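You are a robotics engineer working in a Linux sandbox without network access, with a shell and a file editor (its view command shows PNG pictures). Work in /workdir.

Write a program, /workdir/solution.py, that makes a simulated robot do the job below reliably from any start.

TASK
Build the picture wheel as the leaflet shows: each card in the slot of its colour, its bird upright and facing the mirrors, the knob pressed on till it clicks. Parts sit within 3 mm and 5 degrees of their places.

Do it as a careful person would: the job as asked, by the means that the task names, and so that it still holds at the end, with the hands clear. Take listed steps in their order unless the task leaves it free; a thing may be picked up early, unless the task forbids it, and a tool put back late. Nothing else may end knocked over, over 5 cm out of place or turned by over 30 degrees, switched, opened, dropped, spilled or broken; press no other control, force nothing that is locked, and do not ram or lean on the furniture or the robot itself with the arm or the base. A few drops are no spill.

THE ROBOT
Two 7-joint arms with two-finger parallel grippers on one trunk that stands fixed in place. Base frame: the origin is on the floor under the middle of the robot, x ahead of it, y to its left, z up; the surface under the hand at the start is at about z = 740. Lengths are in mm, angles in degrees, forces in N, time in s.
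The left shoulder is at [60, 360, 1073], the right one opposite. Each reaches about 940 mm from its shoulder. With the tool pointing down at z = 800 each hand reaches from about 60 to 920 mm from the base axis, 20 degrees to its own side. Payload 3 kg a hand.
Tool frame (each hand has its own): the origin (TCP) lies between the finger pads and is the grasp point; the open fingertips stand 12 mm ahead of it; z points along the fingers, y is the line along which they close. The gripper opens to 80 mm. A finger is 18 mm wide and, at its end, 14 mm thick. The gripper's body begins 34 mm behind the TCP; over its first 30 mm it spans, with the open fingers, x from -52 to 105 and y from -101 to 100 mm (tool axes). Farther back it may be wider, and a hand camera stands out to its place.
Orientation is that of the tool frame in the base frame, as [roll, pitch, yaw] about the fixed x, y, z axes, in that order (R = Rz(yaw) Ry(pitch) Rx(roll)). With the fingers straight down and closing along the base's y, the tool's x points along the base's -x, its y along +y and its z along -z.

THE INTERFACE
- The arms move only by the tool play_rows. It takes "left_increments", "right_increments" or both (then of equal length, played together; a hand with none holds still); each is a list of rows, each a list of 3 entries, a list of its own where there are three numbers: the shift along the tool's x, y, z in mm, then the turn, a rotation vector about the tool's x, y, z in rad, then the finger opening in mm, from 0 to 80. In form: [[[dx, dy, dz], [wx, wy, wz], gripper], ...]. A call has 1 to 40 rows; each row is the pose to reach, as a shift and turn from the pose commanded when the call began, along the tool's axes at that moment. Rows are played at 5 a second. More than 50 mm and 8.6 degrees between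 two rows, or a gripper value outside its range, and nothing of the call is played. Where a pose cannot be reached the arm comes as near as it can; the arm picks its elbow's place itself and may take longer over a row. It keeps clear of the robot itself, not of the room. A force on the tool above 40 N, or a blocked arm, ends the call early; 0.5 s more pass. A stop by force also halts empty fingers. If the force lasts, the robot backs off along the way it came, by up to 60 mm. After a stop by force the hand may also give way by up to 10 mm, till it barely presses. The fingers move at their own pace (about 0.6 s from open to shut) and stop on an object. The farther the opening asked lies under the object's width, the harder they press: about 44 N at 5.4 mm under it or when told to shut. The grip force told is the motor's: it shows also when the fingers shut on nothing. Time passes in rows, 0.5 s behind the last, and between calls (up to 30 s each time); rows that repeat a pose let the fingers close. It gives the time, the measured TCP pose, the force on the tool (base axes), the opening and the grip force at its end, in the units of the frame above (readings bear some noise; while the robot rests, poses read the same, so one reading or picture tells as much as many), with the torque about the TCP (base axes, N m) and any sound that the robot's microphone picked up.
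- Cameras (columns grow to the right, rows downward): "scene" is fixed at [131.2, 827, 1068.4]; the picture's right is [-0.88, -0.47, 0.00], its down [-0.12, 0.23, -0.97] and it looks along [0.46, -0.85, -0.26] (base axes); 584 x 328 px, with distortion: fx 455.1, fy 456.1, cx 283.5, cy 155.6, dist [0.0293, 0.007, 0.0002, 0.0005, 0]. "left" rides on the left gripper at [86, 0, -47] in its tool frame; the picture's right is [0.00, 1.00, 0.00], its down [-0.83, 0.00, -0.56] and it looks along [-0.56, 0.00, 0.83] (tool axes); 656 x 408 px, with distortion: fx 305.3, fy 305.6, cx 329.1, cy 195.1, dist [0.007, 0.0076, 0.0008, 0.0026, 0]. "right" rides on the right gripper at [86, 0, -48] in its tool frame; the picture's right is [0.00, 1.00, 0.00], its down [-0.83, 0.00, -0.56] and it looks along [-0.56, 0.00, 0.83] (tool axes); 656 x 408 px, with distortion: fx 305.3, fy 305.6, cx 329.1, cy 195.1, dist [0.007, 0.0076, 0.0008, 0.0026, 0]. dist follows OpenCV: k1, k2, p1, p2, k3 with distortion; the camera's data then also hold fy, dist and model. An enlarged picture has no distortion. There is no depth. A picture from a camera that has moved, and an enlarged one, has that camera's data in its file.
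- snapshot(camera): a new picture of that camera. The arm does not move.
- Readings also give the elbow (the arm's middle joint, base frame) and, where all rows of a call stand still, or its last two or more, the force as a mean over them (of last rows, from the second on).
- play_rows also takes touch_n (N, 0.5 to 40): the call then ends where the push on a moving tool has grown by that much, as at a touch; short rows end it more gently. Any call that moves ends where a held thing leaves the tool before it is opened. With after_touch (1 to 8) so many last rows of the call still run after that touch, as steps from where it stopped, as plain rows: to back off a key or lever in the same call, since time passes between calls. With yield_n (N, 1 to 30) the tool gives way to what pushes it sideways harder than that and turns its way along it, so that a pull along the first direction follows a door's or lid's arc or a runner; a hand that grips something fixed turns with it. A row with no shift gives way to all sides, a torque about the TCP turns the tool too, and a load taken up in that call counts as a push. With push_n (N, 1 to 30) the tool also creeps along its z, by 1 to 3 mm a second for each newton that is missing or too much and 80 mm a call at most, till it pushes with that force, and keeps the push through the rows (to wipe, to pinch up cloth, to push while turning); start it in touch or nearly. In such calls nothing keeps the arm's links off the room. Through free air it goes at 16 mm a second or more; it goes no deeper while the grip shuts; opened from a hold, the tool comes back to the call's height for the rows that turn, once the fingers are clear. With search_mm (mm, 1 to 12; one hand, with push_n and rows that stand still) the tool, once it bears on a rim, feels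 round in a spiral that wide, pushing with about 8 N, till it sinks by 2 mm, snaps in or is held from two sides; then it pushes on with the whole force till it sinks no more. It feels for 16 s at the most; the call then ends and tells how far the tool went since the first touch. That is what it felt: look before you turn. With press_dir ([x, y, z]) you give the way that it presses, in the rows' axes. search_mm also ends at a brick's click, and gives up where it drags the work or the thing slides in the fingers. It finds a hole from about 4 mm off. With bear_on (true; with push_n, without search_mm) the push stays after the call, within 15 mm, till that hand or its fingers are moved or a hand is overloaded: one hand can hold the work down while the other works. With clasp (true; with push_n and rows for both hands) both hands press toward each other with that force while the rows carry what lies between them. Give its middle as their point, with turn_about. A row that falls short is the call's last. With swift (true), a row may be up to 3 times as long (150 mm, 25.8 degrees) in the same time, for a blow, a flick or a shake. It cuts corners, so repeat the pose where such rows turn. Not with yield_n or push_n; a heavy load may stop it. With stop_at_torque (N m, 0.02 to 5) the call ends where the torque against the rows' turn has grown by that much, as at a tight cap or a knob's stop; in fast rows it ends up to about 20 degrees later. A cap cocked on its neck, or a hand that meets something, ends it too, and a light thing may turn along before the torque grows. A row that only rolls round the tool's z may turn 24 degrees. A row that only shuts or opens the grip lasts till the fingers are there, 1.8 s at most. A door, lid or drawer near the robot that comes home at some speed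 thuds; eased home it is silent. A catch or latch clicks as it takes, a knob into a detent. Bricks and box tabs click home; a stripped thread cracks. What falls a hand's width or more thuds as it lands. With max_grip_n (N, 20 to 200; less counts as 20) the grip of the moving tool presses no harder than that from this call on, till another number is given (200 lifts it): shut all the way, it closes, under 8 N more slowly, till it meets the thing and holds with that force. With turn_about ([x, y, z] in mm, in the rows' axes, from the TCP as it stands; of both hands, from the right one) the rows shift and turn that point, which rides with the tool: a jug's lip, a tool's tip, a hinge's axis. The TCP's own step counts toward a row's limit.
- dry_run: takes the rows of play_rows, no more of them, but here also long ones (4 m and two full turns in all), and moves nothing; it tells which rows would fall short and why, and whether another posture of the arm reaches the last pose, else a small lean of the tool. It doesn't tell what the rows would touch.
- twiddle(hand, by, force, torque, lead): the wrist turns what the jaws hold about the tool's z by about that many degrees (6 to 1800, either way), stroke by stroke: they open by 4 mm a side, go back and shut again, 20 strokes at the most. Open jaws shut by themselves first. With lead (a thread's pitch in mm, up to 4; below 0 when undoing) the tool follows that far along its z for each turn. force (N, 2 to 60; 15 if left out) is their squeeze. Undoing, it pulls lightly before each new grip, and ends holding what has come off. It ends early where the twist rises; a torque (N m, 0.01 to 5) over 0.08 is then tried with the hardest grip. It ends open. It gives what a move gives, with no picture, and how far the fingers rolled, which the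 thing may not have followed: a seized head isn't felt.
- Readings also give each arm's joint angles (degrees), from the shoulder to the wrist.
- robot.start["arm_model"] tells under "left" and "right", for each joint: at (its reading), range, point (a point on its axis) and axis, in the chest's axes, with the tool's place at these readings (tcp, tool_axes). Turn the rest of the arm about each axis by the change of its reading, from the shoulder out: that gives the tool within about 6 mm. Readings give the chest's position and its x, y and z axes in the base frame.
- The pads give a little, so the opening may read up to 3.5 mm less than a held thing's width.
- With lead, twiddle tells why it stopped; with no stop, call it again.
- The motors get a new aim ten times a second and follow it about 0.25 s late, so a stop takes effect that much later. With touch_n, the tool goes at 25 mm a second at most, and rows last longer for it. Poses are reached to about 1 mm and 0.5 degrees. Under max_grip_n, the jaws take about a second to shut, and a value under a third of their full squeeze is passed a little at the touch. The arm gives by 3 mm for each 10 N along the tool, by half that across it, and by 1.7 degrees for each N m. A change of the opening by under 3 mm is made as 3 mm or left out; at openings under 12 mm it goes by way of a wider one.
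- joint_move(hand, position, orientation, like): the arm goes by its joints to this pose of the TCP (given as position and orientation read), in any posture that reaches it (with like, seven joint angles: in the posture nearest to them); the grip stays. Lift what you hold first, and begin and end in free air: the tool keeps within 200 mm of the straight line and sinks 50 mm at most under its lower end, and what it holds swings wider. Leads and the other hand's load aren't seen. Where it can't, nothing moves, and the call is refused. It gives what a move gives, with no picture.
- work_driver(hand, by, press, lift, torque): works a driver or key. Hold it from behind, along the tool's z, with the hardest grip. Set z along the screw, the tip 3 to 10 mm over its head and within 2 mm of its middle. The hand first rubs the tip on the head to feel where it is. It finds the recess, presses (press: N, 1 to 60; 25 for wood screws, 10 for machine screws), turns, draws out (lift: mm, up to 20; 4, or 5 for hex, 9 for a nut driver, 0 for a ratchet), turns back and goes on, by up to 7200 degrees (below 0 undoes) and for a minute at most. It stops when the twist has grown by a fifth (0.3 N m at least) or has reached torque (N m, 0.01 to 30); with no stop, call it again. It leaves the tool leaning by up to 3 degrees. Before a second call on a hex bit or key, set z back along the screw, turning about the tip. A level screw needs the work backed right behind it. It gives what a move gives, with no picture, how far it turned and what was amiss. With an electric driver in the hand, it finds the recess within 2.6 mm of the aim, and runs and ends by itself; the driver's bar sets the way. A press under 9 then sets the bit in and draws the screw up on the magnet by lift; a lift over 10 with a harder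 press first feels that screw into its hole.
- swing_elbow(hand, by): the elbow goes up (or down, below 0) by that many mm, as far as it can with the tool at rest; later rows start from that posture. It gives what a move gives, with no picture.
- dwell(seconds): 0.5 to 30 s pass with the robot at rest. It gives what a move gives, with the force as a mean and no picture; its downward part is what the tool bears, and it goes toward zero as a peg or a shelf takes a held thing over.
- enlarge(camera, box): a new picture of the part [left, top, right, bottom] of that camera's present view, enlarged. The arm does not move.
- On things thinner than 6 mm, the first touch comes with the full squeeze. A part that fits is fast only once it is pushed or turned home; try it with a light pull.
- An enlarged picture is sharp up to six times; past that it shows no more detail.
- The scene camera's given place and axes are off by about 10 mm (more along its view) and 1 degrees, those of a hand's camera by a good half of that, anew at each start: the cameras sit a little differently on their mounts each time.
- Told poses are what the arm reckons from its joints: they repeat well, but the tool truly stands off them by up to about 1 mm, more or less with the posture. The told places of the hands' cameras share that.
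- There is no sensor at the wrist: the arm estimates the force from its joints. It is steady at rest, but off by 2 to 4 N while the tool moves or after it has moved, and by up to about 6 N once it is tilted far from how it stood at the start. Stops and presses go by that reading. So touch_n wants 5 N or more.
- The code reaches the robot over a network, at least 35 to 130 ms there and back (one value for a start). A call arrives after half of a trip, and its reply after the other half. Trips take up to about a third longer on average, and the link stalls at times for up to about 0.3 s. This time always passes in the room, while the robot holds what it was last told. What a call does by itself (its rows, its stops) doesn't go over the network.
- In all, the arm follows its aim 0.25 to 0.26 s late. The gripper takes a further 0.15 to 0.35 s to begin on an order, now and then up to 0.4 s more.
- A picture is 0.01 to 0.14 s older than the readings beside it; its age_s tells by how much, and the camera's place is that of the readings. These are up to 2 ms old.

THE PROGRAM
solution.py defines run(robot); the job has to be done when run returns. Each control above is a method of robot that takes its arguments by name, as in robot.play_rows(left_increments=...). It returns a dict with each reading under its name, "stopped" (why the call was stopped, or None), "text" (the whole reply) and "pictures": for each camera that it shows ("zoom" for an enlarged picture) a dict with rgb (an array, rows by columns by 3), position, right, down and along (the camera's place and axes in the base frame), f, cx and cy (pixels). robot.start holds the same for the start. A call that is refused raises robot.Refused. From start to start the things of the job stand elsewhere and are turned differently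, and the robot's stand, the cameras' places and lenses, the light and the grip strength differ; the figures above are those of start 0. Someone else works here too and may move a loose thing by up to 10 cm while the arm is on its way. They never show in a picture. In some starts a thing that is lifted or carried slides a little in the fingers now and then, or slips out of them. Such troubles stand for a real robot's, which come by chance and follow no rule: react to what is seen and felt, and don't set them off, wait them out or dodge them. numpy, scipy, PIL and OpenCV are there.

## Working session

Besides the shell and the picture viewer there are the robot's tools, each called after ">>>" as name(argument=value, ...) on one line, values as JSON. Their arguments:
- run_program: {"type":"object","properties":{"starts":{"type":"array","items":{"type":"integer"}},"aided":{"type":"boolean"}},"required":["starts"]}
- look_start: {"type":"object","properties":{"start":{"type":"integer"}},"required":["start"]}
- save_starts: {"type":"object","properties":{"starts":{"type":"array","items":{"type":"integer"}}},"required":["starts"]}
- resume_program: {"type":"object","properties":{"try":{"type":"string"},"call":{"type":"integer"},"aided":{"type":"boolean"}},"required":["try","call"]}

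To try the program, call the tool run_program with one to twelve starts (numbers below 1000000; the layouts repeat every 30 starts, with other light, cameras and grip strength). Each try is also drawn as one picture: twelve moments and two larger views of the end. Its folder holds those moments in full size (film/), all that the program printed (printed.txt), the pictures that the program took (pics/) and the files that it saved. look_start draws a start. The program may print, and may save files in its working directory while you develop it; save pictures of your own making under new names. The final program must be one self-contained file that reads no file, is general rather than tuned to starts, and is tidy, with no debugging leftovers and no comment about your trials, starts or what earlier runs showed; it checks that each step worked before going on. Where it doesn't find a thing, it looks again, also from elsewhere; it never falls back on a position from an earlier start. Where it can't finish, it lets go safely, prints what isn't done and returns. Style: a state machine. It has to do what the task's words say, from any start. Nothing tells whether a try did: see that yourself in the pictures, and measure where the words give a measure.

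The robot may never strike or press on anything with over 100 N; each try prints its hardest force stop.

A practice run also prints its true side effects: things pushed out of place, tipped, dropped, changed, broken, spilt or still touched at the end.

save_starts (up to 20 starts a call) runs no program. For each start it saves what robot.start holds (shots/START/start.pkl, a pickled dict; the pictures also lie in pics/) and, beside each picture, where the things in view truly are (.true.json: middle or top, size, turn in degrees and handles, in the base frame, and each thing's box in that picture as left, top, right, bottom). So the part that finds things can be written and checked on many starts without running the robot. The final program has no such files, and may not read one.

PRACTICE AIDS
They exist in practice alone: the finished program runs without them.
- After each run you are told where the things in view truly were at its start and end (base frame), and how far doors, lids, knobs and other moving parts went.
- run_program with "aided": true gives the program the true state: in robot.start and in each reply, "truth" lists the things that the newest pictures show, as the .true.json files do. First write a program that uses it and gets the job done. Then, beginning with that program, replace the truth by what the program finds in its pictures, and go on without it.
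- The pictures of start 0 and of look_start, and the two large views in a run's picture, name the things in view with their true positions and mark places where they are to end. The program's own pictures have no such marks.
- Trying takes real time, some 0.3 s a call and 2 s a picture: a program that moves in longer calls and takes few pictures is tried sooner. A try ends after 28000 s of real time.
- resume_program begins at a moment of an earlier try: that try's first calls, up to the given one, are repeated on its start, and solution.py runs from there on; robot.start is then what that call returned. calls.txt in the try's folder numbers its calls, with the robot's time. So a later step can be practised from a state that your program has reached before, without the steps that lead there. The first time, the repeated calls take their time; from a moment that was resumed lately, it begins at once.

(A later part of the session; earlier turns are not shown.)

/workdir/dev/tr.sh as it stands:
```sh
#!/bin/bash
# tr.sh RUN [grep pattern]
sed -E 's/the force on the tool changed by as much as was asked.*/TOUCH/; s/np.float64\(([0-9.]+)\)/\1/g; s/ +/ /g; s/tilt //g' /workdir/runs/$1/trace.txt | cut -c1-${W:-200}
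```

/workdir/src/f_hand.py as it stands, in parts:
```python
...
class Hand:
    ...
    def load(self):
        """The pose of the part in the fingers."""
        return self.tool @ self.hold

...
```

>>> run_program(starts=[129,151,152,155,156,157,161,163,164,165,166,168], aided=true)

```text
start 129: the program ran to its end; ended at 498 s after 289 calls; force stops 0; side effects: none; picture: runs/035_start129/film.png
truly, at the start (base frame, mm): walnut wheel foot middle [372.0, 26.0, 799.0], turned 91.0 degrees; brass bearing middle [361.0, 343.0, 753.0], turned -44.0 degrees; slotted platter middle [531.0, 315.0, 762.0], turned -32.0 degrees; mirror drum middle [606.0, -91.0, 777.0], turned -154.0 degrees; red bird card middle [464.0, -187.0, 774.0], turned -90.0 degrees; orange bird card middle [394.0, -241.0, 774.0], turned -90.0 degrees; yellow bird card middle [464.0, -295.0, 774.0], turned -90.0 degrees; green bird card middle [394.0, -133.0, 774.0], turned -90.0 degrees; teal bird card middle [394.0, -295.0, 774.0], turned -90.0 degrees; blue bird card middle [464.0, -241.0, 774.0], turned -90.0 degrees; purple bird card middle [394.0, -187.0, 774.0], turned -90.0 degrees; pink bird card middle [464.0, -133.0, 774.0], turned -90.0 degrees; ball knob middle [615.0, -260.0, 759.0], turned -121.0 degrees; bird card board middle [489.0, -214.0, 748.0], turned -90.0 degrees; picture wheel leaflet middle [852.0, -7.0, 873.0], turned -87.0 degrees
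truly, at the end (base frame, mm): walnut wheel foot middle [450.0, 480.0, 799.0], turned 109.0 degrees; brass bearing middle [372.0, 596.0, 745.0], turned -60.0 degrees; slotted platter middle [531.0, 315.0, 762.0], turned -32.0 degrees; mirror drum middle [606.0, -91.0, 777.0], turned -154.0 degrees; red bird card middle [464.0, -187.0, 774.0], turned -90.0 degrees; orange bird card middle [394.0, -241.0, 774.0], turned -90.0 degrees; yellow bird card middle [464.0, -295.0, 774.0], turned -90.0 degrees; green bird card middle [394.0, -133.0, 774.0], turned -90.0 degrees; teal bird card middle [394.0, -295.0, 774.0], turned -90.0 degrees; blue bird card middle [464.0, -241.0, 774.0], turned -90.0 degrees; purple bird card middle [394.0, -187.0, 774.0], turned -90.0 degrees; pink bird card middle [464.0, -133.0, 774.0], turned -90.0 degrees; ball knob middle [615.0, -260.0, 759.0], turned -121.0 degrees; platter board middle [497.0, 307.0, 750.0], turned -77.0 degrees; bird card board middle [489.0, -214.0, 748.0], turned -90.0 degrees
bearing: the bearing did not go in
bearing: the wheel is not where it was
bearing: the foot is nowhere to be seen
bearing: the foot is nowhere to be seen
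bearing: the foot is nowhere to be seen
bearing: the foot is nowhere to be seen
bearing: the foot is nowhere to be seen
bearing: the foot is nowhere to be seen
bearing: the foot is nowhere to be seen
bearing: the foot is nowhere to be seen
Not done: bearing, platter, drum, red, orange, yellow, green, teal, blue, purple, pink, knob
calls 290 clock 498.0 cpu 27

start 151: the program ran to its end; ended at 717 s after 440 calls; force stops 0; side effects: none; picture: runs/035_start151/film.png
truly, at the start (base frame, mm): walnut wheel foot middle [632.0, 30.0, 799.0], turned 137.0 degrees; brass bearing middle [506.0, 381.0, 753.0], turned 83.0 degrees; slotted platter middle [644.0, 289.0, 762.0], turned -55.0 degrees; mirror drum middle [698.0, -277.0, 779.0], turned 170.0 degrees; red bird card middle [578.0, -249.0, 774.0], turned -98.0 degrees; orange bird card middle [501.0, -293.0, 774.0], turned -98.0 degrees; yellow bird card middle [563.0, -356.0, 774.0], turned -98.0 degrees; green bird card middle [516.0, -186.0, 774.0], turned -98.0 degrees; teal bird card middle [493.0, -346.0, 774.0], turned -98.0 degrees; blue bird card middle [570.0, -303.0, 774.0], turned -98.0 degrees; purple bird card middle [508.0, -239.0, 774.0], turned -98.0 degrees; pink bird card middle [585.0, -196.0, 774.0], turned -98.0 degrees; ball knob middle [633.0, -333.0, 759.0], turned -125.0 degrees; bird card board middle [599.0, -279.0, 748.0], turned -98.0 degrees; platter board middle [610.0, 294.0, 750.0], turned -100.0 degrees
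truly, at the end (base frame, mm): walnut wheel foot middle [631.0, 30.0, 799.0], turned 137.0 degrees; brass bearing middle [631.0, 30.0, 775.0], turned 175.0 degrees; slotted platter middle [632.0, 30.0, 794.0], turned -154.0 degrees; mirror drum middle [632.0, 30.0, 817.0], turned 26.0 degrees; red bird card middle [662.0, -33.0, 812.0], turned -154.0 degrees; orange bird card middle [609.0, -37.0, 812.0], turned 161.0 degrees; yellow bird card middle [569.0, -1.0, 812.0], turned 115.0 degrees; green bird card middle [565.0, 53.0, 812.0], turned 71.0 degrees; teal bird card middle [602.0, 93.0, 812.0], turned 26.0 degrees; blue bird card middle [655.0, 96.0, 812.0], turned -19.0 degrees; purple bird card middle [695.0, 60.0, 812.0], turned -64.0 degrees; pink bird card middle [698.0, 6.0, 812.0], turned -109.0 degrees; ball knob middle [631.0, 30.0, 861.0], turned -174.0 degrees; bird card board middle [599.0, -280.0, 748.0], turned -98.0 degrees; platter board middle [609.0, 294.0, 750.0], turned -100.0 degrees
The picture wheel is built.
calls 441 clock 717.2 cpu 68

start 152: the program ran to its end; ended at 632 s after 391 calls; force stops 0; side effects: none; picture: runs/035_start152/film.png
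truly, at the start (base frame, mm): walnut wheel foot middle [454.0, 73.0, 799.0], turned 107.0 degrees; brass bearing middle [451.0, 318.0, 753.0], turned -44.0 degrees; slotted platter middle [615.0, 326.0, 762.0], turned -47.0 degrees; mirror drum middle [694.0, -70.0, 775.0], turned -140.0 degrees; red bird card middle [567.0, -186.0, 774.0], turned -91.0 degrees; orange bird card middle [496.0, -239.0, 774.0], turned -91.0 degrees; yellow bird card middle [565.0, -294.0, 774.0], turned -91.0 degrees; green bird card middle [497.0, -131.0, 774.0], turned -91.0 degrees; teal bird card middle [495.0, -293.0, 774.0], turned -91.0 degrees; blue bird card middle [566.0, -240.0, 774.0], turned -91.0 degrees; purple bird card middle [497.0, -185.0, 774.0], turned -91.0 degrees; pink bird card middle [567.0, -132.0, 774.0], turned -91.0 degrees; ball knob middle [717.0, -301.0, 759.0], turned -5.0 degrees; bird card board middle [591.0, -213.0, 748.0], turned -91.0 degrees; platter board middle [580.0, 327.0, 750.0], turned -92.0 degrees
truly, at the end (base frame, mm): walnut wheel foot middle [454.0, 73.0, 799.0], turned 107.0 degrees; brass bearing middle [454.0, 73.0, 775.0], turned 51.0 degrees; slotted platter middle [454.0, 73.0, 794.0], turned -156.0 degrees; mirror drum middle [454.0, 74.0, 817.0], turned 23.0 degrees; red bird card middle [482.0, 9.0, 812.0], turned -156.0 degrees; orange bird card middle [429.0, 8.0, 812.0], turned 159.0 degrees; yellow bird card middle [390.0, 45.0, 812.0], turned 114.0 degrees; green bird card middle [389.0, 98.0, 812.0], turned 69.0 degrees; teal bird card middle [426.0, 137.0, 812.0], turned 24.0 degrees; blue bird card middle [480.0, 139.0, 812.0], turned -21.0 degrees; purple bird card middle [518.0, 101.0, 812.0], turned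 -66.0 degrees; pink bird card middle [519.0, 48.0, 812.0], turned -111.0 degrees; ball knob middle [454.0, 73.0, 861.0], turned -74.0 degrees; platter board middle [580.0, 327.0, 750.0], turned -92.0 degrees; bird card board middle [591.0, -213.0, 748.0], turned -91.0 degrees
The picture wheel is built.
calls 392 clock 632.1 cpu 52

start 155: the program ran to its end; ended at 641 s after 397 calls; force stops 0; side effects: none; picture: runs/035_start155/film.png
truly, at the start (base frame, mm): walnut wheel foot middle [518.0, 30.0, 799.0], turned -124.0 degrees; brass bearing middle [419.0, 358.0, 753.0], turned -105.0 degrees; slotted platter middle [549.0, 322.0, 762.0], turned -60.0 degrees; mirror drum middle [551.0, -103.0, 779.0], turned 1.0 degrees; red bird card middle [495.0, -178.0, 774.0], turned -89.0 degrees; orange bird card middle [426.0, -233.0, 774.0], turned -89.0 degrees; yellow bird card middle [497.0, -286.0, 774.0], turned -89.0 degrees; green bird card middle [424.0, -125.0, 774.0], turned -89.0 degrees; teal bird card middle [427.0, -287.0, 774.0], turned -89.0 degrees; blue bird card middle [496.0, -232.0, 774.0], turned -89.0 degrees; purple bird card middle [425.0, -179.0, 774.0], turned -89.0 degrees; pink bird card middle [494.0, -124.0, 774.0], turned -89.0 degrees; ball knob middle [584.0, -326.0, 751.0], turned 90.0 degrees; bird card board middle [520.0, -204.0, 748.0], turned -89.0 degrees; picture wheel leaflet middle [901.0, 42.0, 873.0], turned -78.0 degrees
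truly, at the end (base frame, mm): walnut wheel foot middle [518.0, 30.0, 799.0], turned -124.0 degrees; slotted platter middle [518.0, 30.0, 794.0], turned -157.0 degrees; mirror drum middle [517.0, 30.0, 817.0], turned 112.0 degrees; red bird card middle [545.0, -35.0, 812.0], turned -157.0 degrees; orange bird card middle [492.0, -35.0, 812.0], turned 158.0 degrees; yellow bird card middle [453.0, 2.0, 812.0], turned 113.0 degrees; green bird card middle [453.0, 56.0, 812.0], turned 68.0 degrees; teal bird card middle [490.0, 94.0, 812.0], turned 23.0 degrees; blue bird card middle [544.0, 94.0, 812.0], turned -22.0 degrees; purple bird card middle [582.0, 56.0, 812.0], turned -67.0 degrees; pink bird card middle [583.0, 3.0, 812.0], turned -112.0 degrees; ball knob middle [518.0, 30.0, 861.0], turned -20.0 degrees; platter board middle [516.0, 332.0, 750.0], turned -105.0 degrees; bird card board middle [521.0, -204.0, 748.0], turned -89.0 degrees
The picture wheel is built.
calls 398 clock 640.6 cpu 58

start 156: the program ran to its end; ended at 874 s after 486 calls; force stops 0; side effects: none; picture: runs/035_start156/film.png
truly, at the start (base frame, mm): walnut wheel foot middle [604.0, -21.0, 799.0], turned 2.0 degrees; brass bearing middle [459.0, 214.0, 753.0], turned -120.0 degrees; slotted platter middle [623.0, 213.0, 762.0], turned -43.0 degrees; mirror drum middle [681.0, -288.0, 779.0], turned 18.0 degrees; red bird card middle [544.0, -260.0, 774.0], turned -82.0 degrees; orange bird card middle [482.0, -323.0, 774.0], turned -82.0 degrees; yellow bird card middle [558.0, -367.0, 774.0], turned -82.0 degrees; green bird card middle [467.0, -216.0, 774.0], turned -82.0 degrees; teal bird card middle [489.0, -376.0, 774.0], turned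 -82.0 degrees; blue bird card middle [551.0, -313.0, 774.0], turned -82.0 degrees; purple bird card middle [474.0, -269.0, 774.0], turned -82.0 degrees; pink bird card middle [536.0, -206.0, 774.0], turned -82.0 degrees; ball knob middle [702.0, -375.0, 759.0], turned 30.0 degrees; bird card board middle [572.0, -283.0, 748.0], turned -82.0 degrees; platter board middle [588.0, 211.0, 750.0], turned -88.0 degrees; picture wheel leaflet middle [932.0, -19.0, 873.0], turned -85.0 degrees
truly, at the end (base frame, mm): walnut wheel foot middle [604.0, -21.0, 799.0], turned 2.0 degrees; brass bearing middle [604.0, -21.0, 775.0], turned -75.0 degrees; slotted platter middle [604.0, -21.0, 794.0], turned -155.0 degrees; mirror drum middle [604.0, -21.0, 817.0], turned 158.0 degrees; red bird card middle [634.0, -84.0, 812.0], turned -155.0 degrees; orange bird card middle [580.0, -87.0, 812.0], turned 160.0 degrees; yellow bird card middle [541.0, -51.0, 812.0], turned 115.0 degrees; green bird card middle [538.0, 2.0, 812.0], turned 70.0 degrees; teal bird card middle [574.0, 42.0, 812.0], turned 25.0 degrees; blue bird card middle [628.0, 45.0, 812.0], turned -20.0 degrees; purple bird card middle [667.0, 9.0, 812.0], turned -65.0 degrees; pink bird card middle [670.0, -45.0, 812.0], turned -110.0 degrees; ball knob middle [604.0, -21.0, 861.0], turned -36.0 degrees; bird card board middle [572.0, -283.0, 748.0], turned -82.0 degrees; platter board middle [588.0, 212.0, 750.0], turned -88.0 degrees
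platter: the platter slipped out of the fingers
yellow: the yellow slipped out of the fingers
pink: there is no way to take the pink
pink: the right hand did not get where it should
The picture wheel is built.
calls 487 clock 873.9 cpu 83

start 157: the program ran to its end; ended at 689 s after 424 calls; force stops 0; side effects: none; picture: runs/035_start157/film.png
truly, at the start (base frame, mm): walnut wheel foot middle [428.0, 14.0, 799.0], turned -47.0 degrees; brass bearing middle [429.0, 329.0, 753.0], turned 18.0 degrees; slotted platter middle [586.0, 312.0, 762.0], turned -39.0 degrees; mirror drum middle [655.0, -59.0, 771.0], turned -84.0 degrees; red bird card middle [505.0, -183.0, 774.0], turned -90.0 degrees; orange bird card middle [435.0, -237.0, 774.0], turned -90.0 degrees; yellow bird card middle [505.0, -291.0, 774.0], turned -90.0 degrees; green bird card middle [435.0, -129.0, 774.0], turned -90.0 degrees; teal bird card middle [435.0, -291.0, 774.0], turned -90.0 degrees; blue bird card middle [505.0, -237.0, 774.0], turned -90.0 degrees; purple bird card middle [435.0, -183.0, 774.0], turned -90.0 degrees; pink bird card middle [505.0, -129.0, 774.0], turned -90.0 degrees; ball knob middle [671.0, -320.0, 751.0], turned 73.0 degrees; picture wheel leaflet middle [856.0, 5.0, 873.0], turned -96.0 degrees; bird card board middle [530.0, -210.0, 748.0], turned -90.0 degrees; platter board middle [551.0, 308.0, 750.0], turned -84.0 degrees
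truly, at the end (base frame, mm): walnut wheel foot middle [428.0, 14.0, 799.0], turned -47.0 degrees; slotted platter middle [428.0, 14.0, 794.0], turned -139.0 degrees; mirror drum middle [428.0, 14.0, 817.0], turned 86.0 degrees; red bird card middle [474.0, -38.0, 812.0], turned -139.0 degrees; orange bird card middle [423.0, -55.0, 812.0], turned 176.0 degrees; yellow bird card middle [375.0, -32.0, 812.0], turned 131.0 degrees; green bird card middle [358.0, 19.0, 812.0], turned 86.0 degrees; teal bird card middle [382.0, 67.0, 812.0], turned 42.0 degrees; blue bird card middle [433.0, 84.0, 812.0], turned -3.0 degrees; purple bird card middle [481.0, 61.0, 812.0], turned -48.0 degrees; pink bird card middle [498.0, 10.0, 812.0], turned -94.0 degrees; ball knob middle [428.0, 14.0, 861.0], turned 74.0 degrees; platter board middle [551.0, 308.0, 750.0], turned -84.0 degrees; bird card board middle [530.0, -210.0, 748.0], turned -90.0 degrees
The picture wheel is built.
calls 425 clock 689.3 cpu 68

start 161: the program ran to its end; ended at 628 s after 393 calls; force stops 0; side effects: none; picture: runs/035_start161/film.png
truly, at the start (base frame, mm): walnut wheel foot middle [501.0, 96.0, 799.0], turned -97.0 degrees; brass bearing middle [458.0, 369.0, 753.0], turned 31.0 degrees; slotted platter middle [625.0, 334.0, 762.0], turned -42.0 degrees; mirror drum middle [693.0, -132.0, 779.0], turned 45.0 degrees; red bird card middle [556.0, -198.0, 774.0], turned -94.0 degrees; orange bird card middle [482.0, -246.0, 774.0], turned -94.0 degrees; yellow bird card middle [548.0, -306.0, 774.0], turned -94.0 degrees; green bird card middle [490.0, -139.0, 774.0], turned -94.0 degrees; teal bird card middle [478.0, -300.0, 774.0], turned -94.0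 degrees; blue bird card middle [552.0, -252.0, 774.0], turned -94.0 degrees; purple bird card middle [486.0, -193.0, 774.0], turned -94.0 degrees; pink bird card middle [560.0, -144.0, 774.0], turned -94.0 degrees; ball knob middle [623.0, -277.0, 759.0], turned -113.0 degrees; bird card board middle [579.0, -227.0, 748.0], turned -94.0 degrees; platter board middle [590.0, 332.0, 750.0], turned -87.0 degrees; picture wheel leaflet middle [920.0, 53.0, 873.0], turned -82.0 degrees
truly, at the end (base frame, mm): walnut wheel foot middle [501.0, 96.0, 799.0], turned -97.0 degrees; slotted platter middle [501.0, 96.0, 794.0], turned -156.0 degrees; mirror drum middle [501.0, 96.0, 817.0], turned -112.0 degrees; red bird card middle [530.0, 32.0, 812.0], turned -156.0 degrees; orange bird card middle [476.0, 30.0, 812.0], turned 159.0 degrees; yellow bird card middle [438.0, 67.0, 812.0], turned 114.0 degrees; green bird card middle [436.0, 121.0, 812.0], turned 69.0 degrees; teal bird card middle [473.0, 160.0, 812.0], turned 24.0 degrees; blue bird card middle [526.0, 161.0, 812.0], turned -21.0 degrees; purple bird card middle [565.0, 124.0, 812.0], turned -66.0 degrees; pink bird card middle [567.0, 71.0, 812.0], turned -112.0 degrees; ball knob middle [501.0, 96.0, 861.0], turned 147.0 degrees; platter board middle [590.0, 332.0, 750.0], turned -87.0 degrees; bird card board middle [578.0, -227.0, 748.0], turned -94.0 degrees
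The picture wheel is built.
calls 394 clock 627.7 cpu 55

start 163: the program ran to its end; ended at 685 s after 419 calls; force stops 0; side effects: none; picture: runs/035_start163/film.png
truly, at the start (base frame, mm): walnut wheel foot middle [514.0, -46.0, 799.0], turned -90.0 degrees; brass bearing middle [530.0, 384.0, 753.0], turned -38.0 degrees; slotted platter middle [682.0, 290.0, 762.0], turned -52.0 degrees; mirror drum middle [651.0, -170.0, 779.0], turned 100.0 degrees; red bird card middle [596.0, -219.0, 774.0], turned -92.0 degrees; orange bird card middle [524.0, -271.0, 774.0], turned -92.0 degrees; yellow bird card middle [592.0, -327.0, 774.0], turned -92.0 degrees; green bird card middle [527.0, -163.0, 774.0], turned -92.0 degrees; teal bird card middle [522.0, -325.0, 774.0], turned -92.0 degrees; blue bird card middle [594.0, -273.0, 774.0], turned -92.0 degrees; purple bird card middle [526.0, -217.0, 774.0], turned -92.0 degrees; pink bird card middle [597.0, -165.0, 774.0], turned -92.0 degrees; ball knob middle [774.0, -253.0, 751.0], turned -87.0 degrees; bird card board middle [620.0, -247.0, 748.0], turned -92.0 degrees; platter board middle [647.0, 294.0, 750.0], turned -97.0 degrees
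truly, at the end (base frame, mm): walnut wheel foot middle [515.0, -46.0, 799.0], turned -91.0 degrees; brass bearing middle [515.0, -47.0, 775.0], turned 49.0 degrees; slotted platter middle [515.0, -47.0, 794.0], turned -156.0 degrees; mirror drum middle [515.0, -47.0, 817.0], turned -67.0 degrees; red bird card middle [543.0, -111.0, 812.0], turned -156.0 degrees; orange bird card middle [489.0, -112.0, 812.0], turned 159.0 degrees; yellow bird card middle [451.0, -75.0, 812.0], turned 114.0 degrees; green bird card middle [450.0, -22.0, 812.0], turned 68.0 degrees; teal bird card middle [487.0, 17.0, 812.0], turned 23.0 degrees; blue bird card middle [540.0, 19.0, 812.0], turned -21.0 degrees; purple bird card middle [579.0, -19.0, 812.0], turned -66.0 degrees; pink bird card middle [580.0, -72.0, 812.0], turned -112.0 degrees; ball knob middle [515.0, -46.0, 861.0], turned -129.0 degrees; platter board middle [647.0, 294.0, 750.0], turned -97.0 degrees; bird card board middle [619.0, -247.0, 748.0], turned -92.0 degrees
The picture wheel is built.
calls 420 clock 684.9 cpu 60

start 164: the program ran to its end; ended at 853 s after 490 calls; force stops 0; side effects: none; picture: runs/035_start164/film.png
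truly, at the start (base frame, mm): walnut wheel foot middle [566.0, 17.0, 799.0], turned 173.0 degrees; brass bearing middle [586.0, 431.0, 753.0], turned -78.0 degrees; slotted platter middle [733.0, 346.0, 762.0], turned -49.0 degrees; mirror drum middle [797.0, -109.0, 778.0], turned 110.0 degrees; red bird card middle [689.0, -194.0, 774.0], turned -93.0 degrees; orange bird card middle [616.0, -244.0, 774.0], turned -93.0 degrees; yellow bird card middle [683.0, -302.0, 774.0], turned -93.0 degrees; green bird card middle [622.0, -136.0, 774.0], turned -93.0 degrees; teal bird card middle [613.0, -298.0, 774.0], turned -93.0 degrees; blue bird card middle [686.0, -248.0, 774.0], turned -93.0 degrees; purple bird card middle [619.0, -190.0, 774.0], turned -93.0 degrees; pink bird card middle [692.0, -140.0, 774.0], turned -93.0 degrees; ball knob middle [544.0, -285.0, 751.0], turned 148.0 degrees; bird card board middle [712.0, -222.0, 748.0], turned -93.0 degrees; platter board middle [698.0, 349.0, 750.0], turned -94.0 degrees
truly, at the end (base frame, mm): walnut wheel foot middle [566.0, 17.0, 799.0], turned 173.0 degrees; brass bearing middle [566.0, 17.0, 775.0], turned 13.0 degrees; slotted platter middle [566.0, 17.0, 794.0], turned -156.0 degrees; mirror drum middle [566.0, 18.0, 817.0], turned -67.0 degrees; red bird card middle [594.0, -46.0, 812.0], turned -156.0 degrees; orange bird card middle [540.0, -48.0, 812.0], turned 159.0 degrees; yellow bird card middle [502.0, -11.0, 812.0], turned 114.0 degrees; green bird card middle [501.0, 42.0, 812.0], turned 68.0 degrees; teal bird card middle [538.0, 82.0, 812.0], turned 24.0 degrees; blue bird card middle [592.0, 82.0, 812.0], turned -21.0 degrees; purple bird card middle [630.0, 45.0, 812.0],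 turned -66.0 degrees; pink bird card middle [631.0, -8.0, 812.0], turned -111.0 degrees; ball knob middle [566.0, 17.0, 861.0], turned 88.0 degrees; platter board middle [698.0, 349.0, 750.0], turned -94.0 degrees
drum: the drum slipped out of the fingers
orange: the orange slipped out of the fingers
blue: the blue is not where it was
purple: the purple is not where it was
The picture wheel is built.
calls 491 clock 853.2 cpu 120

start 165: the program ran to its end; ended at 630 s after 392 calls; force stops 0; side effects: none; picture: runs/035_start165/film.png
truly, at the start (base frame, mm): walnut wheel foot middle [574.0, 90.0, 799.0], turned 35.0 degrees; brass bearing middle [494.0, 332.0, 753.0], turned -82.0 degrees; slotted platter middle [628.0, 351.0, 762.0], turned -37.0 degrees; mirror drum middle [593.0, -189.0, 779.0], turned 28.0 degrees; red bird card middle [524.0, -199.0, 774.0], turned -90.0 degrees; orange bird card middle [454.0, -253.0, 774.0], turned -90.0 degrees; yellow bird card middle [525.0, -307.0, 774.0], turned -90.0 degrees; green bird card middle [454.0, -145.0, 774.0], turned -90.0 degrees; teal bird card middle [455.0, -307.0, 774.0], turned -90.0 degrees; blue bird card middle [524.0, -253.0, 774.0], turned -90.0 degrees; purple bird card middle [454.0, -199.0, 774.0], turned -90.0 degrees; pink bird card middle [524.0, -145.0, 774.0], turned -90.0 degrees; ball knob middle [713.0, -263.0, 751.0], turned -5.0 degrees; bird card board middle [549.0, -226.0, 748.0], turned -90.0 degrees; platter board middle [593.0, 346.0, 750.0], turned -82.0 degrees; picture wheel leaflet middle [906.0, -4.0, 873.0], turned -93.0 degrees
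truly, at the end (base frame, mm): walnut wheel foot middle [574.0, 90.0, 799.0], turned 35.0 degrees; brass bearing middle [574.0, 90.0, 775.0], turned -56.0 degrees; slotted platter middle [575.0, 90.0, 794.0], turned -141.0 degrees; mirror drum middle [574.0, 90.0, 817.0], turned 172.0 degrees; red bird card middle [619.0, 36.0, 812.0], turned -141.0 degrees; orange bird card middle [567.0, 20.0, 812.0], turned 174.0 degrees; yellow bird card middle [520.0, 46.0, 812.0], turned 129.0 degrees; green bird card middle [505.0, 98.0, 812.0], turned 83.0 degrees; teal bird card middle [531.0, 145.0, 812.0], turned 39.0 degrees; blue bird card middle [582.0, 160.0, 812.0], turned -6.0 degrees; purple bird card middle [629.0, 134.0, 812.0], turned -51.0 degrees; pink bird card middle [644.0, 82.0, 812.0], turned -96.0 degrees; ball knob middle [574.0, 90.0, 861.0], turned -58.0 degrees; platter board middle [593.0, 346.0, 750.0], turned -82.0 degrees; bird card board middle [549.0, -226.0, 748.0], turned -90.0 degrees
The picture wheel is built.
calls 393 clock 630.4 cpu 53

start 166: the program ran to its end; ended at 863 s after 518 calls; force stops 0; side effects: prax knob is still touched; picture: runs/035_start166/film.png
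truly, at the start (base frame, mm): walnut wheel foot middle [485.0, 64.0, 799.0], turned 156.0 degrees; brass bearing middle [453.0, 341.0, 753.0], turned 114.0 degrees; slotted platter middle [608.0, 352.0, 762.0], turned -36.0 degrees; mirror drum middle [673.0, -153.0, 779.0], turned -42.0 degrees; red bird card middle [577.0, -195.0, 774.0], turned -100.0 degrees; orange bird card middle [499.0, -236.0, 774.0], turned -100.0 degrees; yellow bird card middle [558.0, -302.0, 774.0], turned -100.0 degrees; green bird card middle [518.0, -130.0, 774.0], turned -100.0 degrees; teal bird card middle [489.0, -290.0, 774.0], turned -100.0 degrees; blue bird card middle [568.0, -249.0, 774.0], turned -100.0 degrees; purple bird card middle [508.0, -183.0, 774.0], turned -100.0 degrees; pink bird card middle [586.0, -142.0, 774.0], turned -100.0 degrees; ball knob middle [455.0, -293.0, 759.0], turned -14.0 degrees; bird card board middle [597.0, -226.0, 748.0], turned -100.0 degrees; platter board middle [573.0, 347.0, 750.0], turned -81.0 degrees
truly, at the end (base frame, mm): walnut wheel foot middle [485.0, 64.0, 799.0], turned 156.0 degrees; brass bearing middle [484.0, 64.0, 775.0], turned 160.0 degrees; slotted platter middle [484.0, 64.0, 794.0], turned -155.0 degrees; mirror drum middle [484.0, 64.0, 817.0], turned 115.0 degrees; red bird card middle [514.0, 1.0, 812.0], turned -155.0 degrees; orange bird card middle [461.0, -2.0, 812.0], turned 160.0 degrees; yellow bird card middle [422.0, 35.0, 812.0], turned 115.0 degrees; green bird card middle [418.0, 88.0, 812.0], turned 70.0 degrees; teal bird card middle [454.0, 128.0, 812.0], turned 25.0 degrees; blue bird card middle [508.0, 131.0, 812.0], turned -20.0 degrees; purple bird card middle [548.0, 94.0,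 812.0], turned -65.0 degrees; pink bird card middle [550.0, 41.0, 812.0], turned -110.0 degrees; ball knob middle [477.0, -35.0, 919.0], turned 63.0 degrees; platter board middle [573.0, 347.0, 750.0], turned -81.0 degrees; bird card board middle [597.0, -226.0, 748.0], turned -100.0 degrees
red: the red slipped out of the fingers
knob: the right hand did not get where it should
knob: the right hand did not get where it should
knob: the right hand did not get where it should
knob: the right hand did not get where it should
knob: the right hand did not get where it should
knob: the right hand did not get where it should
knob: the right hand did not get where it should
knob: the right hand did not get where it should
knob: the right hand did not get where it should
knob: the right hand did not get where it should
knob: the right hand did not get where it should
knob: the right hand did not get where it should
Not done: knob
calls 519 clock 863.2 cpu 58

start 168: the program ran to its end; ended at 726 s after 431 calls; force stops 0; side effects: none; picture: runs/035_start168/film.png
truly, at the start (base frame, mm): walnut wheel foot middle [653.0, 21.0, 799.0], turned -47.0 degrees; brass bearing middle [521.0, 270.0, 752.0], turned -50.0 degrees; slotted platter middle [690.0, 261.0, 762.0], turned -44.0 degrees; mirror drum middle [731.0, -207.0, 779.0], turned -152.0 degrees; red bird card middle [578.0, -240.0, 774.0], turned -88.0 degrees; orange bird card middle [510.0, -296.0, 774.0], turned -88.0 degrees; yellow bird card middle [581.0, -348.0, 774.0], turned -88.0 degrees; green bird card middle [507.0, -188.0, 774.0], turned -88.0 degrees; teal bird card middle [511.0, -350.0, 774.0], turned -88.0 degrees; blue bird card middle [580.0, -294.0, 774.0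], turned -88.0 degrees; purple bird card middle [508.0, -242.0, 774.0], turned -88.0 degrees; pink bird card middle [577.0, -186.0, 774.0], turned -88.0 degrees; ball knob middle [701.0, -317.0, 759.0], turned 159.0 degrees; bird card board middle [604.0, -266.0, 748.0], turned -88.0 degrees; picture wheel leaflet middle [965.0, 40.0, 873.0], turned -100.0 degrees; platter board middle [655.0, 260.0, 750.0], turned -89.0 degrees
truly, at the end (base frame, mm): walnut wheel foot middle [653.0, 21.0, 799.0], turned -47.0 degrees; slotted platter middle [653.0, 21.0, 794.0], turned -156.0 degrees; mirror drum middle [653.0, 21.0, 817.0], turned 23.0 degrees; red bird card middle [681.0, -43.0, 812.0], turned -156.0 degrees; orange bird card middle [628.0, -45.0, 812.0], turned 159.0 degrees; yellow bird card middle [589.0, -8.0, 812.0], turned 114.0 degrees; green bird card middle [588.0, 45.0, 812.0], turned 69.0 degrees; teal bird card middle [625.0, 85.0, 812.0], turned 24.0 degrees; blue bird card middle [678.0, 86.0, 812.0], turned -20.0 degrees; purple bird card middle [717.0, 49.0, 812.0], turned -66.0 degrees; pink bird card middle [718.0, -4.0, 812.0], turned -111.0 degrees; ball knob middle [653.0, 21.0, 861.0], turned 92.0 degrees; bird card board middle [602.0, -266.0, 748.0], turned -88.0 degrees; platter board middle [654.0, 260.0, 750.0], turned -89.0 degrees
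The picture wheel is built.
calls 432 clock 726.2 cpu 64
```

```bash
cd /workdir; python dev/sum.py 035 | cut -c1-150 | uniq | grep -v 'foot is nowhere' | head -48; W=200 dev/tr.sh 035_start129 | grep -v elbow | sed -n '8,34p'
```

```text
== 035_start129 t=498 cards off 748.1 yaw 167 tilt 0 | drum 13 z777 | knob z759 | elbow 23 short 0 feel 1 setdown 1 str 0 tw 0
     TROUBLE the bearing did not go in #91 q [0.99, 0.95]
     TROUBLE the wheel is not where it was #94 q [0.83, 0.39]
     #133 right [662.4, -427.0, 1083.0] F [0.1, -1.4, 1.4] w 80.0 heard: thud
== 035_start151 t=717 cards off 1.7 yaw 1 tilt 0 | drum 0 z817 | knob z861 | elbow 8 short 0 feel 1 setdown 0 str 2 tw 2
== 035_start152 t=632 cards off 1.1 yaw 0 tilt 0 | drum -1 z817 | knob z861 | elbow 11 short 0 feel 2 setdown 0 str 0 tw 1
     REFUSED it found no way there; nothing moved
== 035_start155 t=641 cards off 1.4 yaw 0 tilt 0 | drum -1 z817 | knob z861 | elbow 7 short 0 feel 2 setdown 0 str 1 tw 1
== 035_start156 t=874 cards off 1.0 yaw 0 tilt 0 | drum -2 z817 | knob z861 | elbow 14 short 2 feel 2 setdown 0 str 0 tw 1
     #75 left [623.2, 212.3, 796.8] F [0.7, -0.7, -1.9] w 0.0 stopped in row 4 (left hand): the held thing left the tool; the commanded pose is now th
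     TROUBLE the platter slipped out of the fingers #75 q [0.87]
     #192 right [581.3, -299.7, 919.8] F [-1.0, 1.4, -0.8] w 0.0 heard: thud | stopped in row 6 (right hand): the held thing left the tool; the comman
     TROUBLE the yellow slipped out of the fingers #192 q [0.96]
     TROUBLE there is no way to take the pink #377 q [0.71]
     TROUBLE the right hand did not get where it should #383 q [0.9]
== 035_start157 t=689 cards off 1.1 yaw 1 tilt 0 | drum 0 z817 | knob z861 | elbow 16 short 0 feel 2 setdown 0 str 0 tw 2
     REFUSED it found no way there; nothing moved
== 035_start161 t=628 cards off 1.1 yaw 1 tilt 0 | drum -1 z817 | knob z861 | elbow 8 short 0 feel 1 setdown 0 str 0 tw 1
== 035_start163 t=685 cards off 1.5 yaw 1 tilt 0 | drum -1 z817 | knob z861 | elbow 6 short 0 feel 1 setdown 0 str 3 tw 1
== 035_start164 t=853 cards off 1.2 yaw 1 tilt 0 | drum -1 z817 | knob z861 | elbow 5 short 0 feel 3 setdown 0 str 0 tw 1
     #103 right [784.1, -97.1, 924.7] F [1.0, -1.1, -1.6] w 3.0 heard: thud | stopped in row 4 (right hand): the held thing left the tool; the command
     TROUBLE the drum slipped out of the fingers #103 q [0.8]
     #178 right [616.2, -244.3, 914.9] F [1.1, -0.1, -2.7] w 0.0 stopped in row 3 (right hand): the held thing left the tool; the commanded pose is no
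     TROUBLE the orange slipped out of the fingers #178 q [0.54]
     TROUBLE the blue is not where it was #321 q [0.02]
     TROUBLE the purple is not where it was #364 q [0.05]
== 035_start165 t=630 cards off 1.2 yaw 1 tilt 0 | drum -2 z817 | knob z861 | elbow 9 short 0 feel 2 setdown 0 str 0 tw 1
== 035_start166 t=863 cards off 1.5 yaw 0 tilt 1 | drum 0 z817 | knob z919 | elbow 33 short 45 feel 0 setdown 3 str 0 tw 1
     #126 right [547.4, -46.1, 921.1] F [-0.4, 0.1, 0.3] w 0.0 heard: thud | stopped in row 8 (right hand): the held thing left the tool; the commande
     TROUBLE the red slipped out of the fingers #126 q [0.95]
     REFUSED it found no way there; nothing moved
     TROUBLE the right hand did not get where it should #429 q [0.87]
     REFUSED it found no way there; nothing moved
     TROUBLE the right hand did not get where it should #438 q [0.86]
     REFUSED it found no way there; nothing moved
     TROUBLE the right hand did not get where it should #447 q [0.88]
     REFUSED it found no way there; nothing moved
     TROUBLE the right hand did not get where it should #456 q [0.84]
     REFUSED it found no way there; nothing moved
     TROUBLE the right hand did not get where it should #465 q [0.87]
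     REFUSED it found no way there; nothing moved
     TROUBLE the right hand did not get where it should #474 q [0.85]
     REFUSED it found no way there; nothing moved
     TROUBLE the right hand did not get where it should #483 q [0.87]
     REFUSED it found no way there; nothing moved
     TROUBLE the right hand did not get where it should #492 q [0.87]
     REFUSED it found no way there; nothing moved
     TROUBLE the right hand did not get where it should #501 q [0.89]
 measure bearing False [607.6 494.3 765. ] q 0.00
 measure bearing False [630.1 481.9 749.9] q 0.17
 measure bearing True [359.8 343. 752.8] ERR [-1.2 -0. -0.2] 0/0 q 0.95
[grasp bearing] #66 t=131
 grasp at left [359.8 343. 761.3] yaw -50 lean 0 cost 6
 lower left 0.1 F [-3.2, 1.1, -1.5]
 took left 27.2 [-3.3, 1.3, -1.1] [4.6, 14.8, 2.0, 169.1, 11.3, -3.4, -54.7]
[aim bearing] #79 t=152
 load moved 1.4 hold [1.3 0.4 8.4] lean 0.3 REL [-0.1 0.3 -0.2] q [0.99, 0.95]
[insert bearing] #83 t=160
 #88 left [373.1, 26.1, 851.3] F [-1.9, -0.2, -1.0] w 27.2 stopped in row 11 (left hand): TOUCH
 #89 left [373.1, 26.0, 851.3] F [-1.5, -0.6, -1.0] w 27.2 stopped in row 3 (left hand): TOUCH
 lower left 21.8 F [-1.5, -0.6, -1.0]
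 #90 left [373.3, 26.1, 843.6] F [-2.0, 0.2, 0.6] w 27.2 the left tool went since the first touch: [0.0, 0.0, -7.4] | stopped in row 2 (left hand): it sank and bears again, or is held from two sides; 
 pushed [373.3, 26.1, 843.6] [-2.0, 0.2, 0.6] False
 TROUBLE the bearing did not go in #91 q [0.99, 0.95]
[recover bearing] #91 t=173
[aim bearing] #91 t=173
 TROUBLE the wheel is not where it was #94 q [0.83, 0.39]
[recover bearing] #94 t=174
 measure foot False [371.4 25.9 739.9] q 0.00
 TROUBLE the foot is nowhere to be seen #117 q [0.0]
[recover bearing] #117 t=218
 measure foot False [371.4 25.9 739.9] q 0.00
 #133 right [662.4, -427.0, 1083.0] F [0.1, -1.4, 1.4] w 80.0 heard: thud
 TROUBLE the foot is nowhere to be seen #140 q [0.0]
[recover bearing] #140 t=254
```

```bash
cd /workdir && W=260 dev/tr.sh 035_start166 | grep -A22 'locate knob' | head -32
```

```text
[locate knob] #396 t=687
 measure knob True [ 454.9 -292.7 760.3] ERR [-0.1 0.3 1.3] 0/0 q 0.94
 hole [2.9 6.5 7. ] alpha 135 score 0.02 0
 hole [ 0.8 -9.9 -0.9] alpha 85 score 0.10 0
 elbow right [39.6, -20.0, -39.5, 158.4, -19.9, 38.7, -57.7] -> [34.1, -18.4, -33.2, 158.5, -16.5, 38.0, -59.8]
 hole [ 8.8 -2.1 -4.3] alpha 65 score 0.07 0
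 elbow right [49.7, 7.8, -40.2, 133.1, 7.2, 41.1, -185.6] -> [-2.8, 6.0, 12.1, 133.3, -1.6, 41.0, -179.7]
 hole [-4.5 -8.7 -1.8] alpha 79 score 0.13 0
 hole [-2.9 -9.6 0. ] alpha 90 score 0.08 0
 hole [-4.5 7.7 -4.6] alpha 63 score 0.01 0
[grasp knob] #412 t=724
 elbow right [-20.1, -28.2, 51.7, 160.4, 33.0, 42.6, 52.3] -> [0.2, -21.2, 28.8, 161.6, 16.6, 38.2, 64.2]
 grasp at right [ 454.9 -292.7 765.3] yaw -30 lean 0 cost 10
 lower left -0.0 F [-0.1, 1.0, 1.8]
 took right 21.8 [-0.2, 1.0, 2.2] [2.5, 20.0, 4.2, 152.9, -12.1, 7.1, 48.7]
[inspect_knob knob] #422 t=746
 load moved 0.4 hold [0.3 0.1 4.9] lean 0.0 REL [0.1 0.3 1.5] q [0.87]
 hole [ 0. 9.3 -3.6] alpha 69 score 0.76 65
[aim knob] #425 t=752
 #426 right [483.2, -85.7, 950.3] F [0.7, 0.5, -1.1] w 21.8 right hand out of reach, approached as far as the arm can: row 5 (row 5: joint 5, 6 at its end (1 is at the shoulder); short by 2.0 mm and 7.0 degrees)
 REFUSED it found no way there; nothing moved
 elbow right [-34.8, 39.9, 58.1, 113.1, -162.7, -32.7, 88.7] -> [-34.8, 39.9, 58.1, 113.1, -162.7, -32.7, 88.7]
 #428 right [483.4, -25.9, 925.2] F [-0.3, 0.1, 0.0] w 21.8 right hand out of reach, approached as far as the arm can: row 10 (row 10: joint 6, 7 at its end (1 is at the shoulder); short by 8.0 mm and 6.0 degrees)
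```

```bash
cd /workdir && python - <<'E'
import pickle,numpy as np
L=pickle.load(open('runs/035_start166/rec.pkl','rb'))
for i in list(range(420,432))+[508,509,510,511,512,513]:
    m,kw,r=L[i]
    if m=='enlarge': continue
    if isinstance(r,str): print(i,m,{k:np.round(v).tolist() if k!='hand' else v for k,v in kw.items()},r); continue
    print(i,m,[k[0]+str(len(v)) for k,v in kw.items() if 'incr' in k],np.round(r['right_position']),np.round(r['right_orientation']),np.round(r['right_joint angles']),np.round(r['right_elbow']),'L',np.round(r['left_position']))
print(L[0][2]['arm_model']['right']['range'])
L=pickle.load(open('runs/035_start129/rec.pkl','rb'))
for i in range(80,97):
    m,kw,r=L[i]
    T={t['name'][:5]:(t['centre'],t['tilt']) for t in r.get('truth') or [] if 'foot' in t['name'] or 'bear' in t['name']}
    print(i,m,T if m=='enlarge' else ([k[0]+str(len(v)) for k,v in kw.items() if 'incr' in k],r['left_position'],r['left_orientation'],r['left_wrist_force'],r['left_wrist_torque'],r['clock'],T))
print(L[88][2]['text'][-900:])
E
```

```text
420 play_rows ['r9'] [ 457. -294.  764.] [180.   0. 150.] [  2.  20.   4. 153. -12.   7.  49.] [ 245. -346. 1342.] L [482. 316. 979.]
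421 play_rows ['r2'] [ 457. -294.  764.] [180.   0. 150.] [  2.  20.   4. 153. -12.   7.  49.] [ 245. -346. 1342.] L [482. 316. 979.]
422 play_rows ['r4'] [ 456. -295.  789.] [180.   0. 150.] [  0.  15.   7. 154. -10.  11.  47.] [ 220. -349. 1357.] L [482. 316. 978.]
423 play_rows ['r29'] [485. -86. 940.] [-180.   65.  -90.] [ -44.   58.   59.  117. -143.  -32.   55.] [ 317. -514. 1203.] L [482. 316. 979.]
426 play_rows ['r10'] [483. -86. 950.] [-179.   44.  -90.] [ -35.   40.   58.  113. -163.  -33.   89.] [ 294. -437. 1287.] L [482. 317. 978.]
427 joint_move {'hand': 'right', 'position': [485.0, -86.0, 940.0], 'orientation': [180.0, 0.0, -90.0], 'like': [33.0, 20.0, 0.0, 120.0, 0.0, 50.0, -57.0]} it found no way there; nothing moved
428 play_rows ['r22'] [483. -26. 925.] [-180.   25. -134.] [  74.   28.  -51.  117. -122.  -33.  119.] [ 175. -192. 1329.] L [482. 317. 978.]
429 play_rows ['r12'] [484. -26. 923.] [-180.   25. -135.] [  74.   28.  -51.  117. -122.  -32.  119.] [ 175. -191. 1328.] L [482. 316. 979.]
430 play_rows ['r5'] [484. -26. 923.] [-180.   25. -135.] [  74.   28.  -51.  117. -122.  -32.  119.] [ 174. -191. 1328.] L [482. 316. 978.]
431 joint_move {'hand': 'right', 'position': [484.0, -26.0, 940.0], 'orientation': [-180.0, 0.0, -135.0], 'like': [38.0, 20.0, 0.0, 120.0, 0.0, 50.0, -7.0]} it found no way there; nothing moved
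508 joint_move {'hand': 'right', 'position': [484.0, -86.0, 940.0], 'orientation': [180.0, 0.0, -90.0], 'like': [33.0, 20.0, 0.0, 120.0, 0.0, 50.0, -57.0]} it found no way there; nothing moved
509 play_rows ['r22'] [483. -26. 925.] [-179.   25. -134.] [  73.   27.  -49.  116. -125.  -32.  120.] [ 176. -197. 1331.] L [482. 316. 978.]
510 play_rows ['r12'] [483. -27. 924.] [-179.   25. -134.] [  73.   27.  -50.  116. -124.  -32.  120.] [ 176. -195. 1330.] L [482. 316. 978.]
511 play_rows ['r5'] [483. -27. 922.] [-179.   25. -134.] [  73.   27.  -50.  117. -124.  -32.  120.] [ 176. -195. 1330.] L [482. 316. 978.]
512 joint_move {'hand': 'right', 'position': [483.0, -27.0, 940.0], 'orientation': [180.0, 0.0, -134.0], 'like': [38.0, 20.0, 0.0, 120.0, 0.0, 50.0, -7.0]} it found no way there; nothing moved
513 play_rows ['r14'] [481. -29. 924.] [-180.   24. -135.] [  76.   28.  -54.  118. -121.  -33.  118.] [ 170. -189. 1329.] L [482. 316. 978.]
[[-164.0, 164.0], [-99.0, 99.0], [-164.0, 164.0], [6.0, 174.0], [-164.0, 164.0], [-33.0, 179.0], [-209.0, 119.0]]
80 play_rows (['l12'], [369.7, 26.3, 885.3], [-180.0, 0.0, 174.1], [-3.3, 0.4, 0.2], [0.0, -0.34, 0.08], 154.7, {'walnu': ([372.0, 26.0, 799.0], 0), 'brass': ([369.0, 26.0, 877.0], 1)})
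81 enlarge {'walnu': ([372.0, 26.0, 799.0], 0), 'brass': ([369.0, 26.0, 877.0], 1)}
82 play_rows (['r20'], [371.1, 25.8, 885.2], [-180.0, 0.0, 174.0], [-1.3, 0.1, -0.4], [-0.05, -0.14, 0.05], 159.5, {'walnu': ([372.0, 26.0, 799.0], 0), 'brass': ([370.0, 26.0, 877.0], 1)})
83 enlarge {'walnu': ([372.0, 26.0, 799.0], 0), 'brass': ([370.0, 26.0, 877.0], 1)}
84 play_rows (['l1'], [372.5, 26.6, 874.6], [-179.5, -0.1, 174.1], [-1.7, 0.8, 0.5], [-0.02, -0.22, 0.07], 160.6, {'walnu': ([372.0, 26.0, 799.0], 0), 'brass': ([372.0, 26.0, 867.0], 0)})
85 play_rows (['l1'], [373.4, 24.8, 875.6], [-179.6, -0.1, 174.0], [-1.9, -0.3, -0.2], [0.07, -0.26, 0.04], 161.4, {'walnu': ([372.0, 26.0, 799.0], 0), 'brass': ([372.0, 25.0, 868.0], 0)})
86 play_rows (['l1'], [373.2, 25.1, 874.4], [-179.6, -0.1, 174.0], [-1.5, -0.3, -0.2], [0.05, -0.24, 0.01], 162.3, {'walnu': ([372.0, 26.0, 799.0], 0), 'brass': ([372.0, 25.0, 867.0], 0)})
87 play_rows (['l1'], [373.4, 25.0, 875.2], [179.8, -0.5, 174.0], [-2.0, 0.0, -1.1], [0.04, -0.29, 0.05], 163.1, {'walnu': ([372.0, 26.0, 799.0], 0), 'brass': ([372.0, 25.0, 867.0], 0)})
88 play_rows (['l16'], [373.1, 26.1, 851.3], [-179.7, -0.6, 174.0], [-1.9, -0.2, -1.0], [0.05, -0.27, -0.02], 165.8, {'walnu': ([372.0, 26.0, 799.0], 0), 'brass': ([372.0, 26.0, 844.0], 0)})
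89 play_rows (['l8'], [373.1, 26.0, 851.3], [-179.7, -0.6, 174.0], [-1.5, -0.6, -1.0], [0.05, -0.23, -0.01], 166.9, {'walnu': ([372.0, 26.0, 799.0], 0), 'brass': ([372.0, 26.0, 844.0], 0)})
90 play_rows (['l2'], [373.3, 26.1, 843.6], [-179.6, -0.6, 174.0], [-2.0, 0.2, 0.6], [-0.01, -0.35, 0.07], 169.7, {'walnu': ([372.0, 26.0, 799.0], 0), 'brass': ([372.0, 26.0, 836.0], 0)})
91 play_rows (['l14'], [372.9, 25.5, 882.3], [-179.6, -0.1, 174.0], [-4.2, 1.0, -8.3], [-0.06, -0.5, 0.02], 173.1, {'walnu': ([372.0, 26.0, 838.0], 1), 'brass': ([372.0, 26.0, 875.0], 1)})
92 play_rows (['l1'], [374.0, 25.7, 886.3], [-179.6, -0.1, 174.0], [-3.7, -0.1, -8.3], [0.11, -0.47, 0.03], 173.9, {'walnu': ([373.0, 25.0, 842.0], 1), 'brass': ([373.0, 26.0, 878.0], 1)})
93 enlarge {'walnu': ([373.0, 25.0, 842.0], 1), 'brass': ([373.0, 26.0, 878.0], 1)}
94 enlarge {'walnu': ([373.0, 26.0, 842.0], 1), 'brass': ([373.0, 26.0, 878.0], 1)}
95 play_rows (['l16'], [449.5, 479.7, 1039.5], [179.8, -0.3, -179.8], [-1.2, 0.5, -7.9], [0.06, -0.13, 0.0], 178.3, {'walnu': ([449.0, 479.0, 993.0], 1), 'brass': ([449.0, 480.0, 1031.0], 0)})
96 play_rows (['r20'], [449.8, 479.7, 1039.3], [179.8, -0.3, -179.8], [-2.0, 1.5, -7.4], [-0.03, -0.26, 0.04], 183.1, {'walnu': ([449.0, 479.0, 993.0], 1), 'brass': ([449.0, 480.0, 1031.0], 0)})
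851.3]
left_orientation: [-179.7, -0.6, 174.0]
left_wrist_force: [-1.9, -0.2, -1.0]
left_wrist_torque: [0.05, -0.27, -0.02]
left_grip_width: 27.2
left_gripper_force: 25.6
left_joint angles: [34.1, 9.6, 12.0, 145.5, -3.2, 25.4, 42.8]
left_elbow: [160.0, 271.9, 1371.0]
right_position: [378.9, -228.0, 970.7]
right_orientation: [-179.8, 39.8, -90.1]
right_wrist_force: [0.7, 2.1, 3.0]
right_wrist_torque: [-0.49, -0.34, 0.17]
right_grip_width: 80.0
right_gripper_force: 0.1
right_joint angles: [34.3, -30.8, -27.1, 167.4, 41.5, 40.7, -112.2]
right_elbow: [-1.1, -447.0, 1382.0]
left joints allow a turn about the tool's z of: [290.0, -80.0]
chest position: [-0.1, 0.1, 1073.0]
chest axes: [[1.0, 0.0, 0.0], [0.0, 1.0, 0.0], [0.0, 0.0, 1.0]]
stopped in row 11 (left hand): the force on the tool changed by as much as was asked; the commanded pose now lies on the row's line, as far along as the tool got
```

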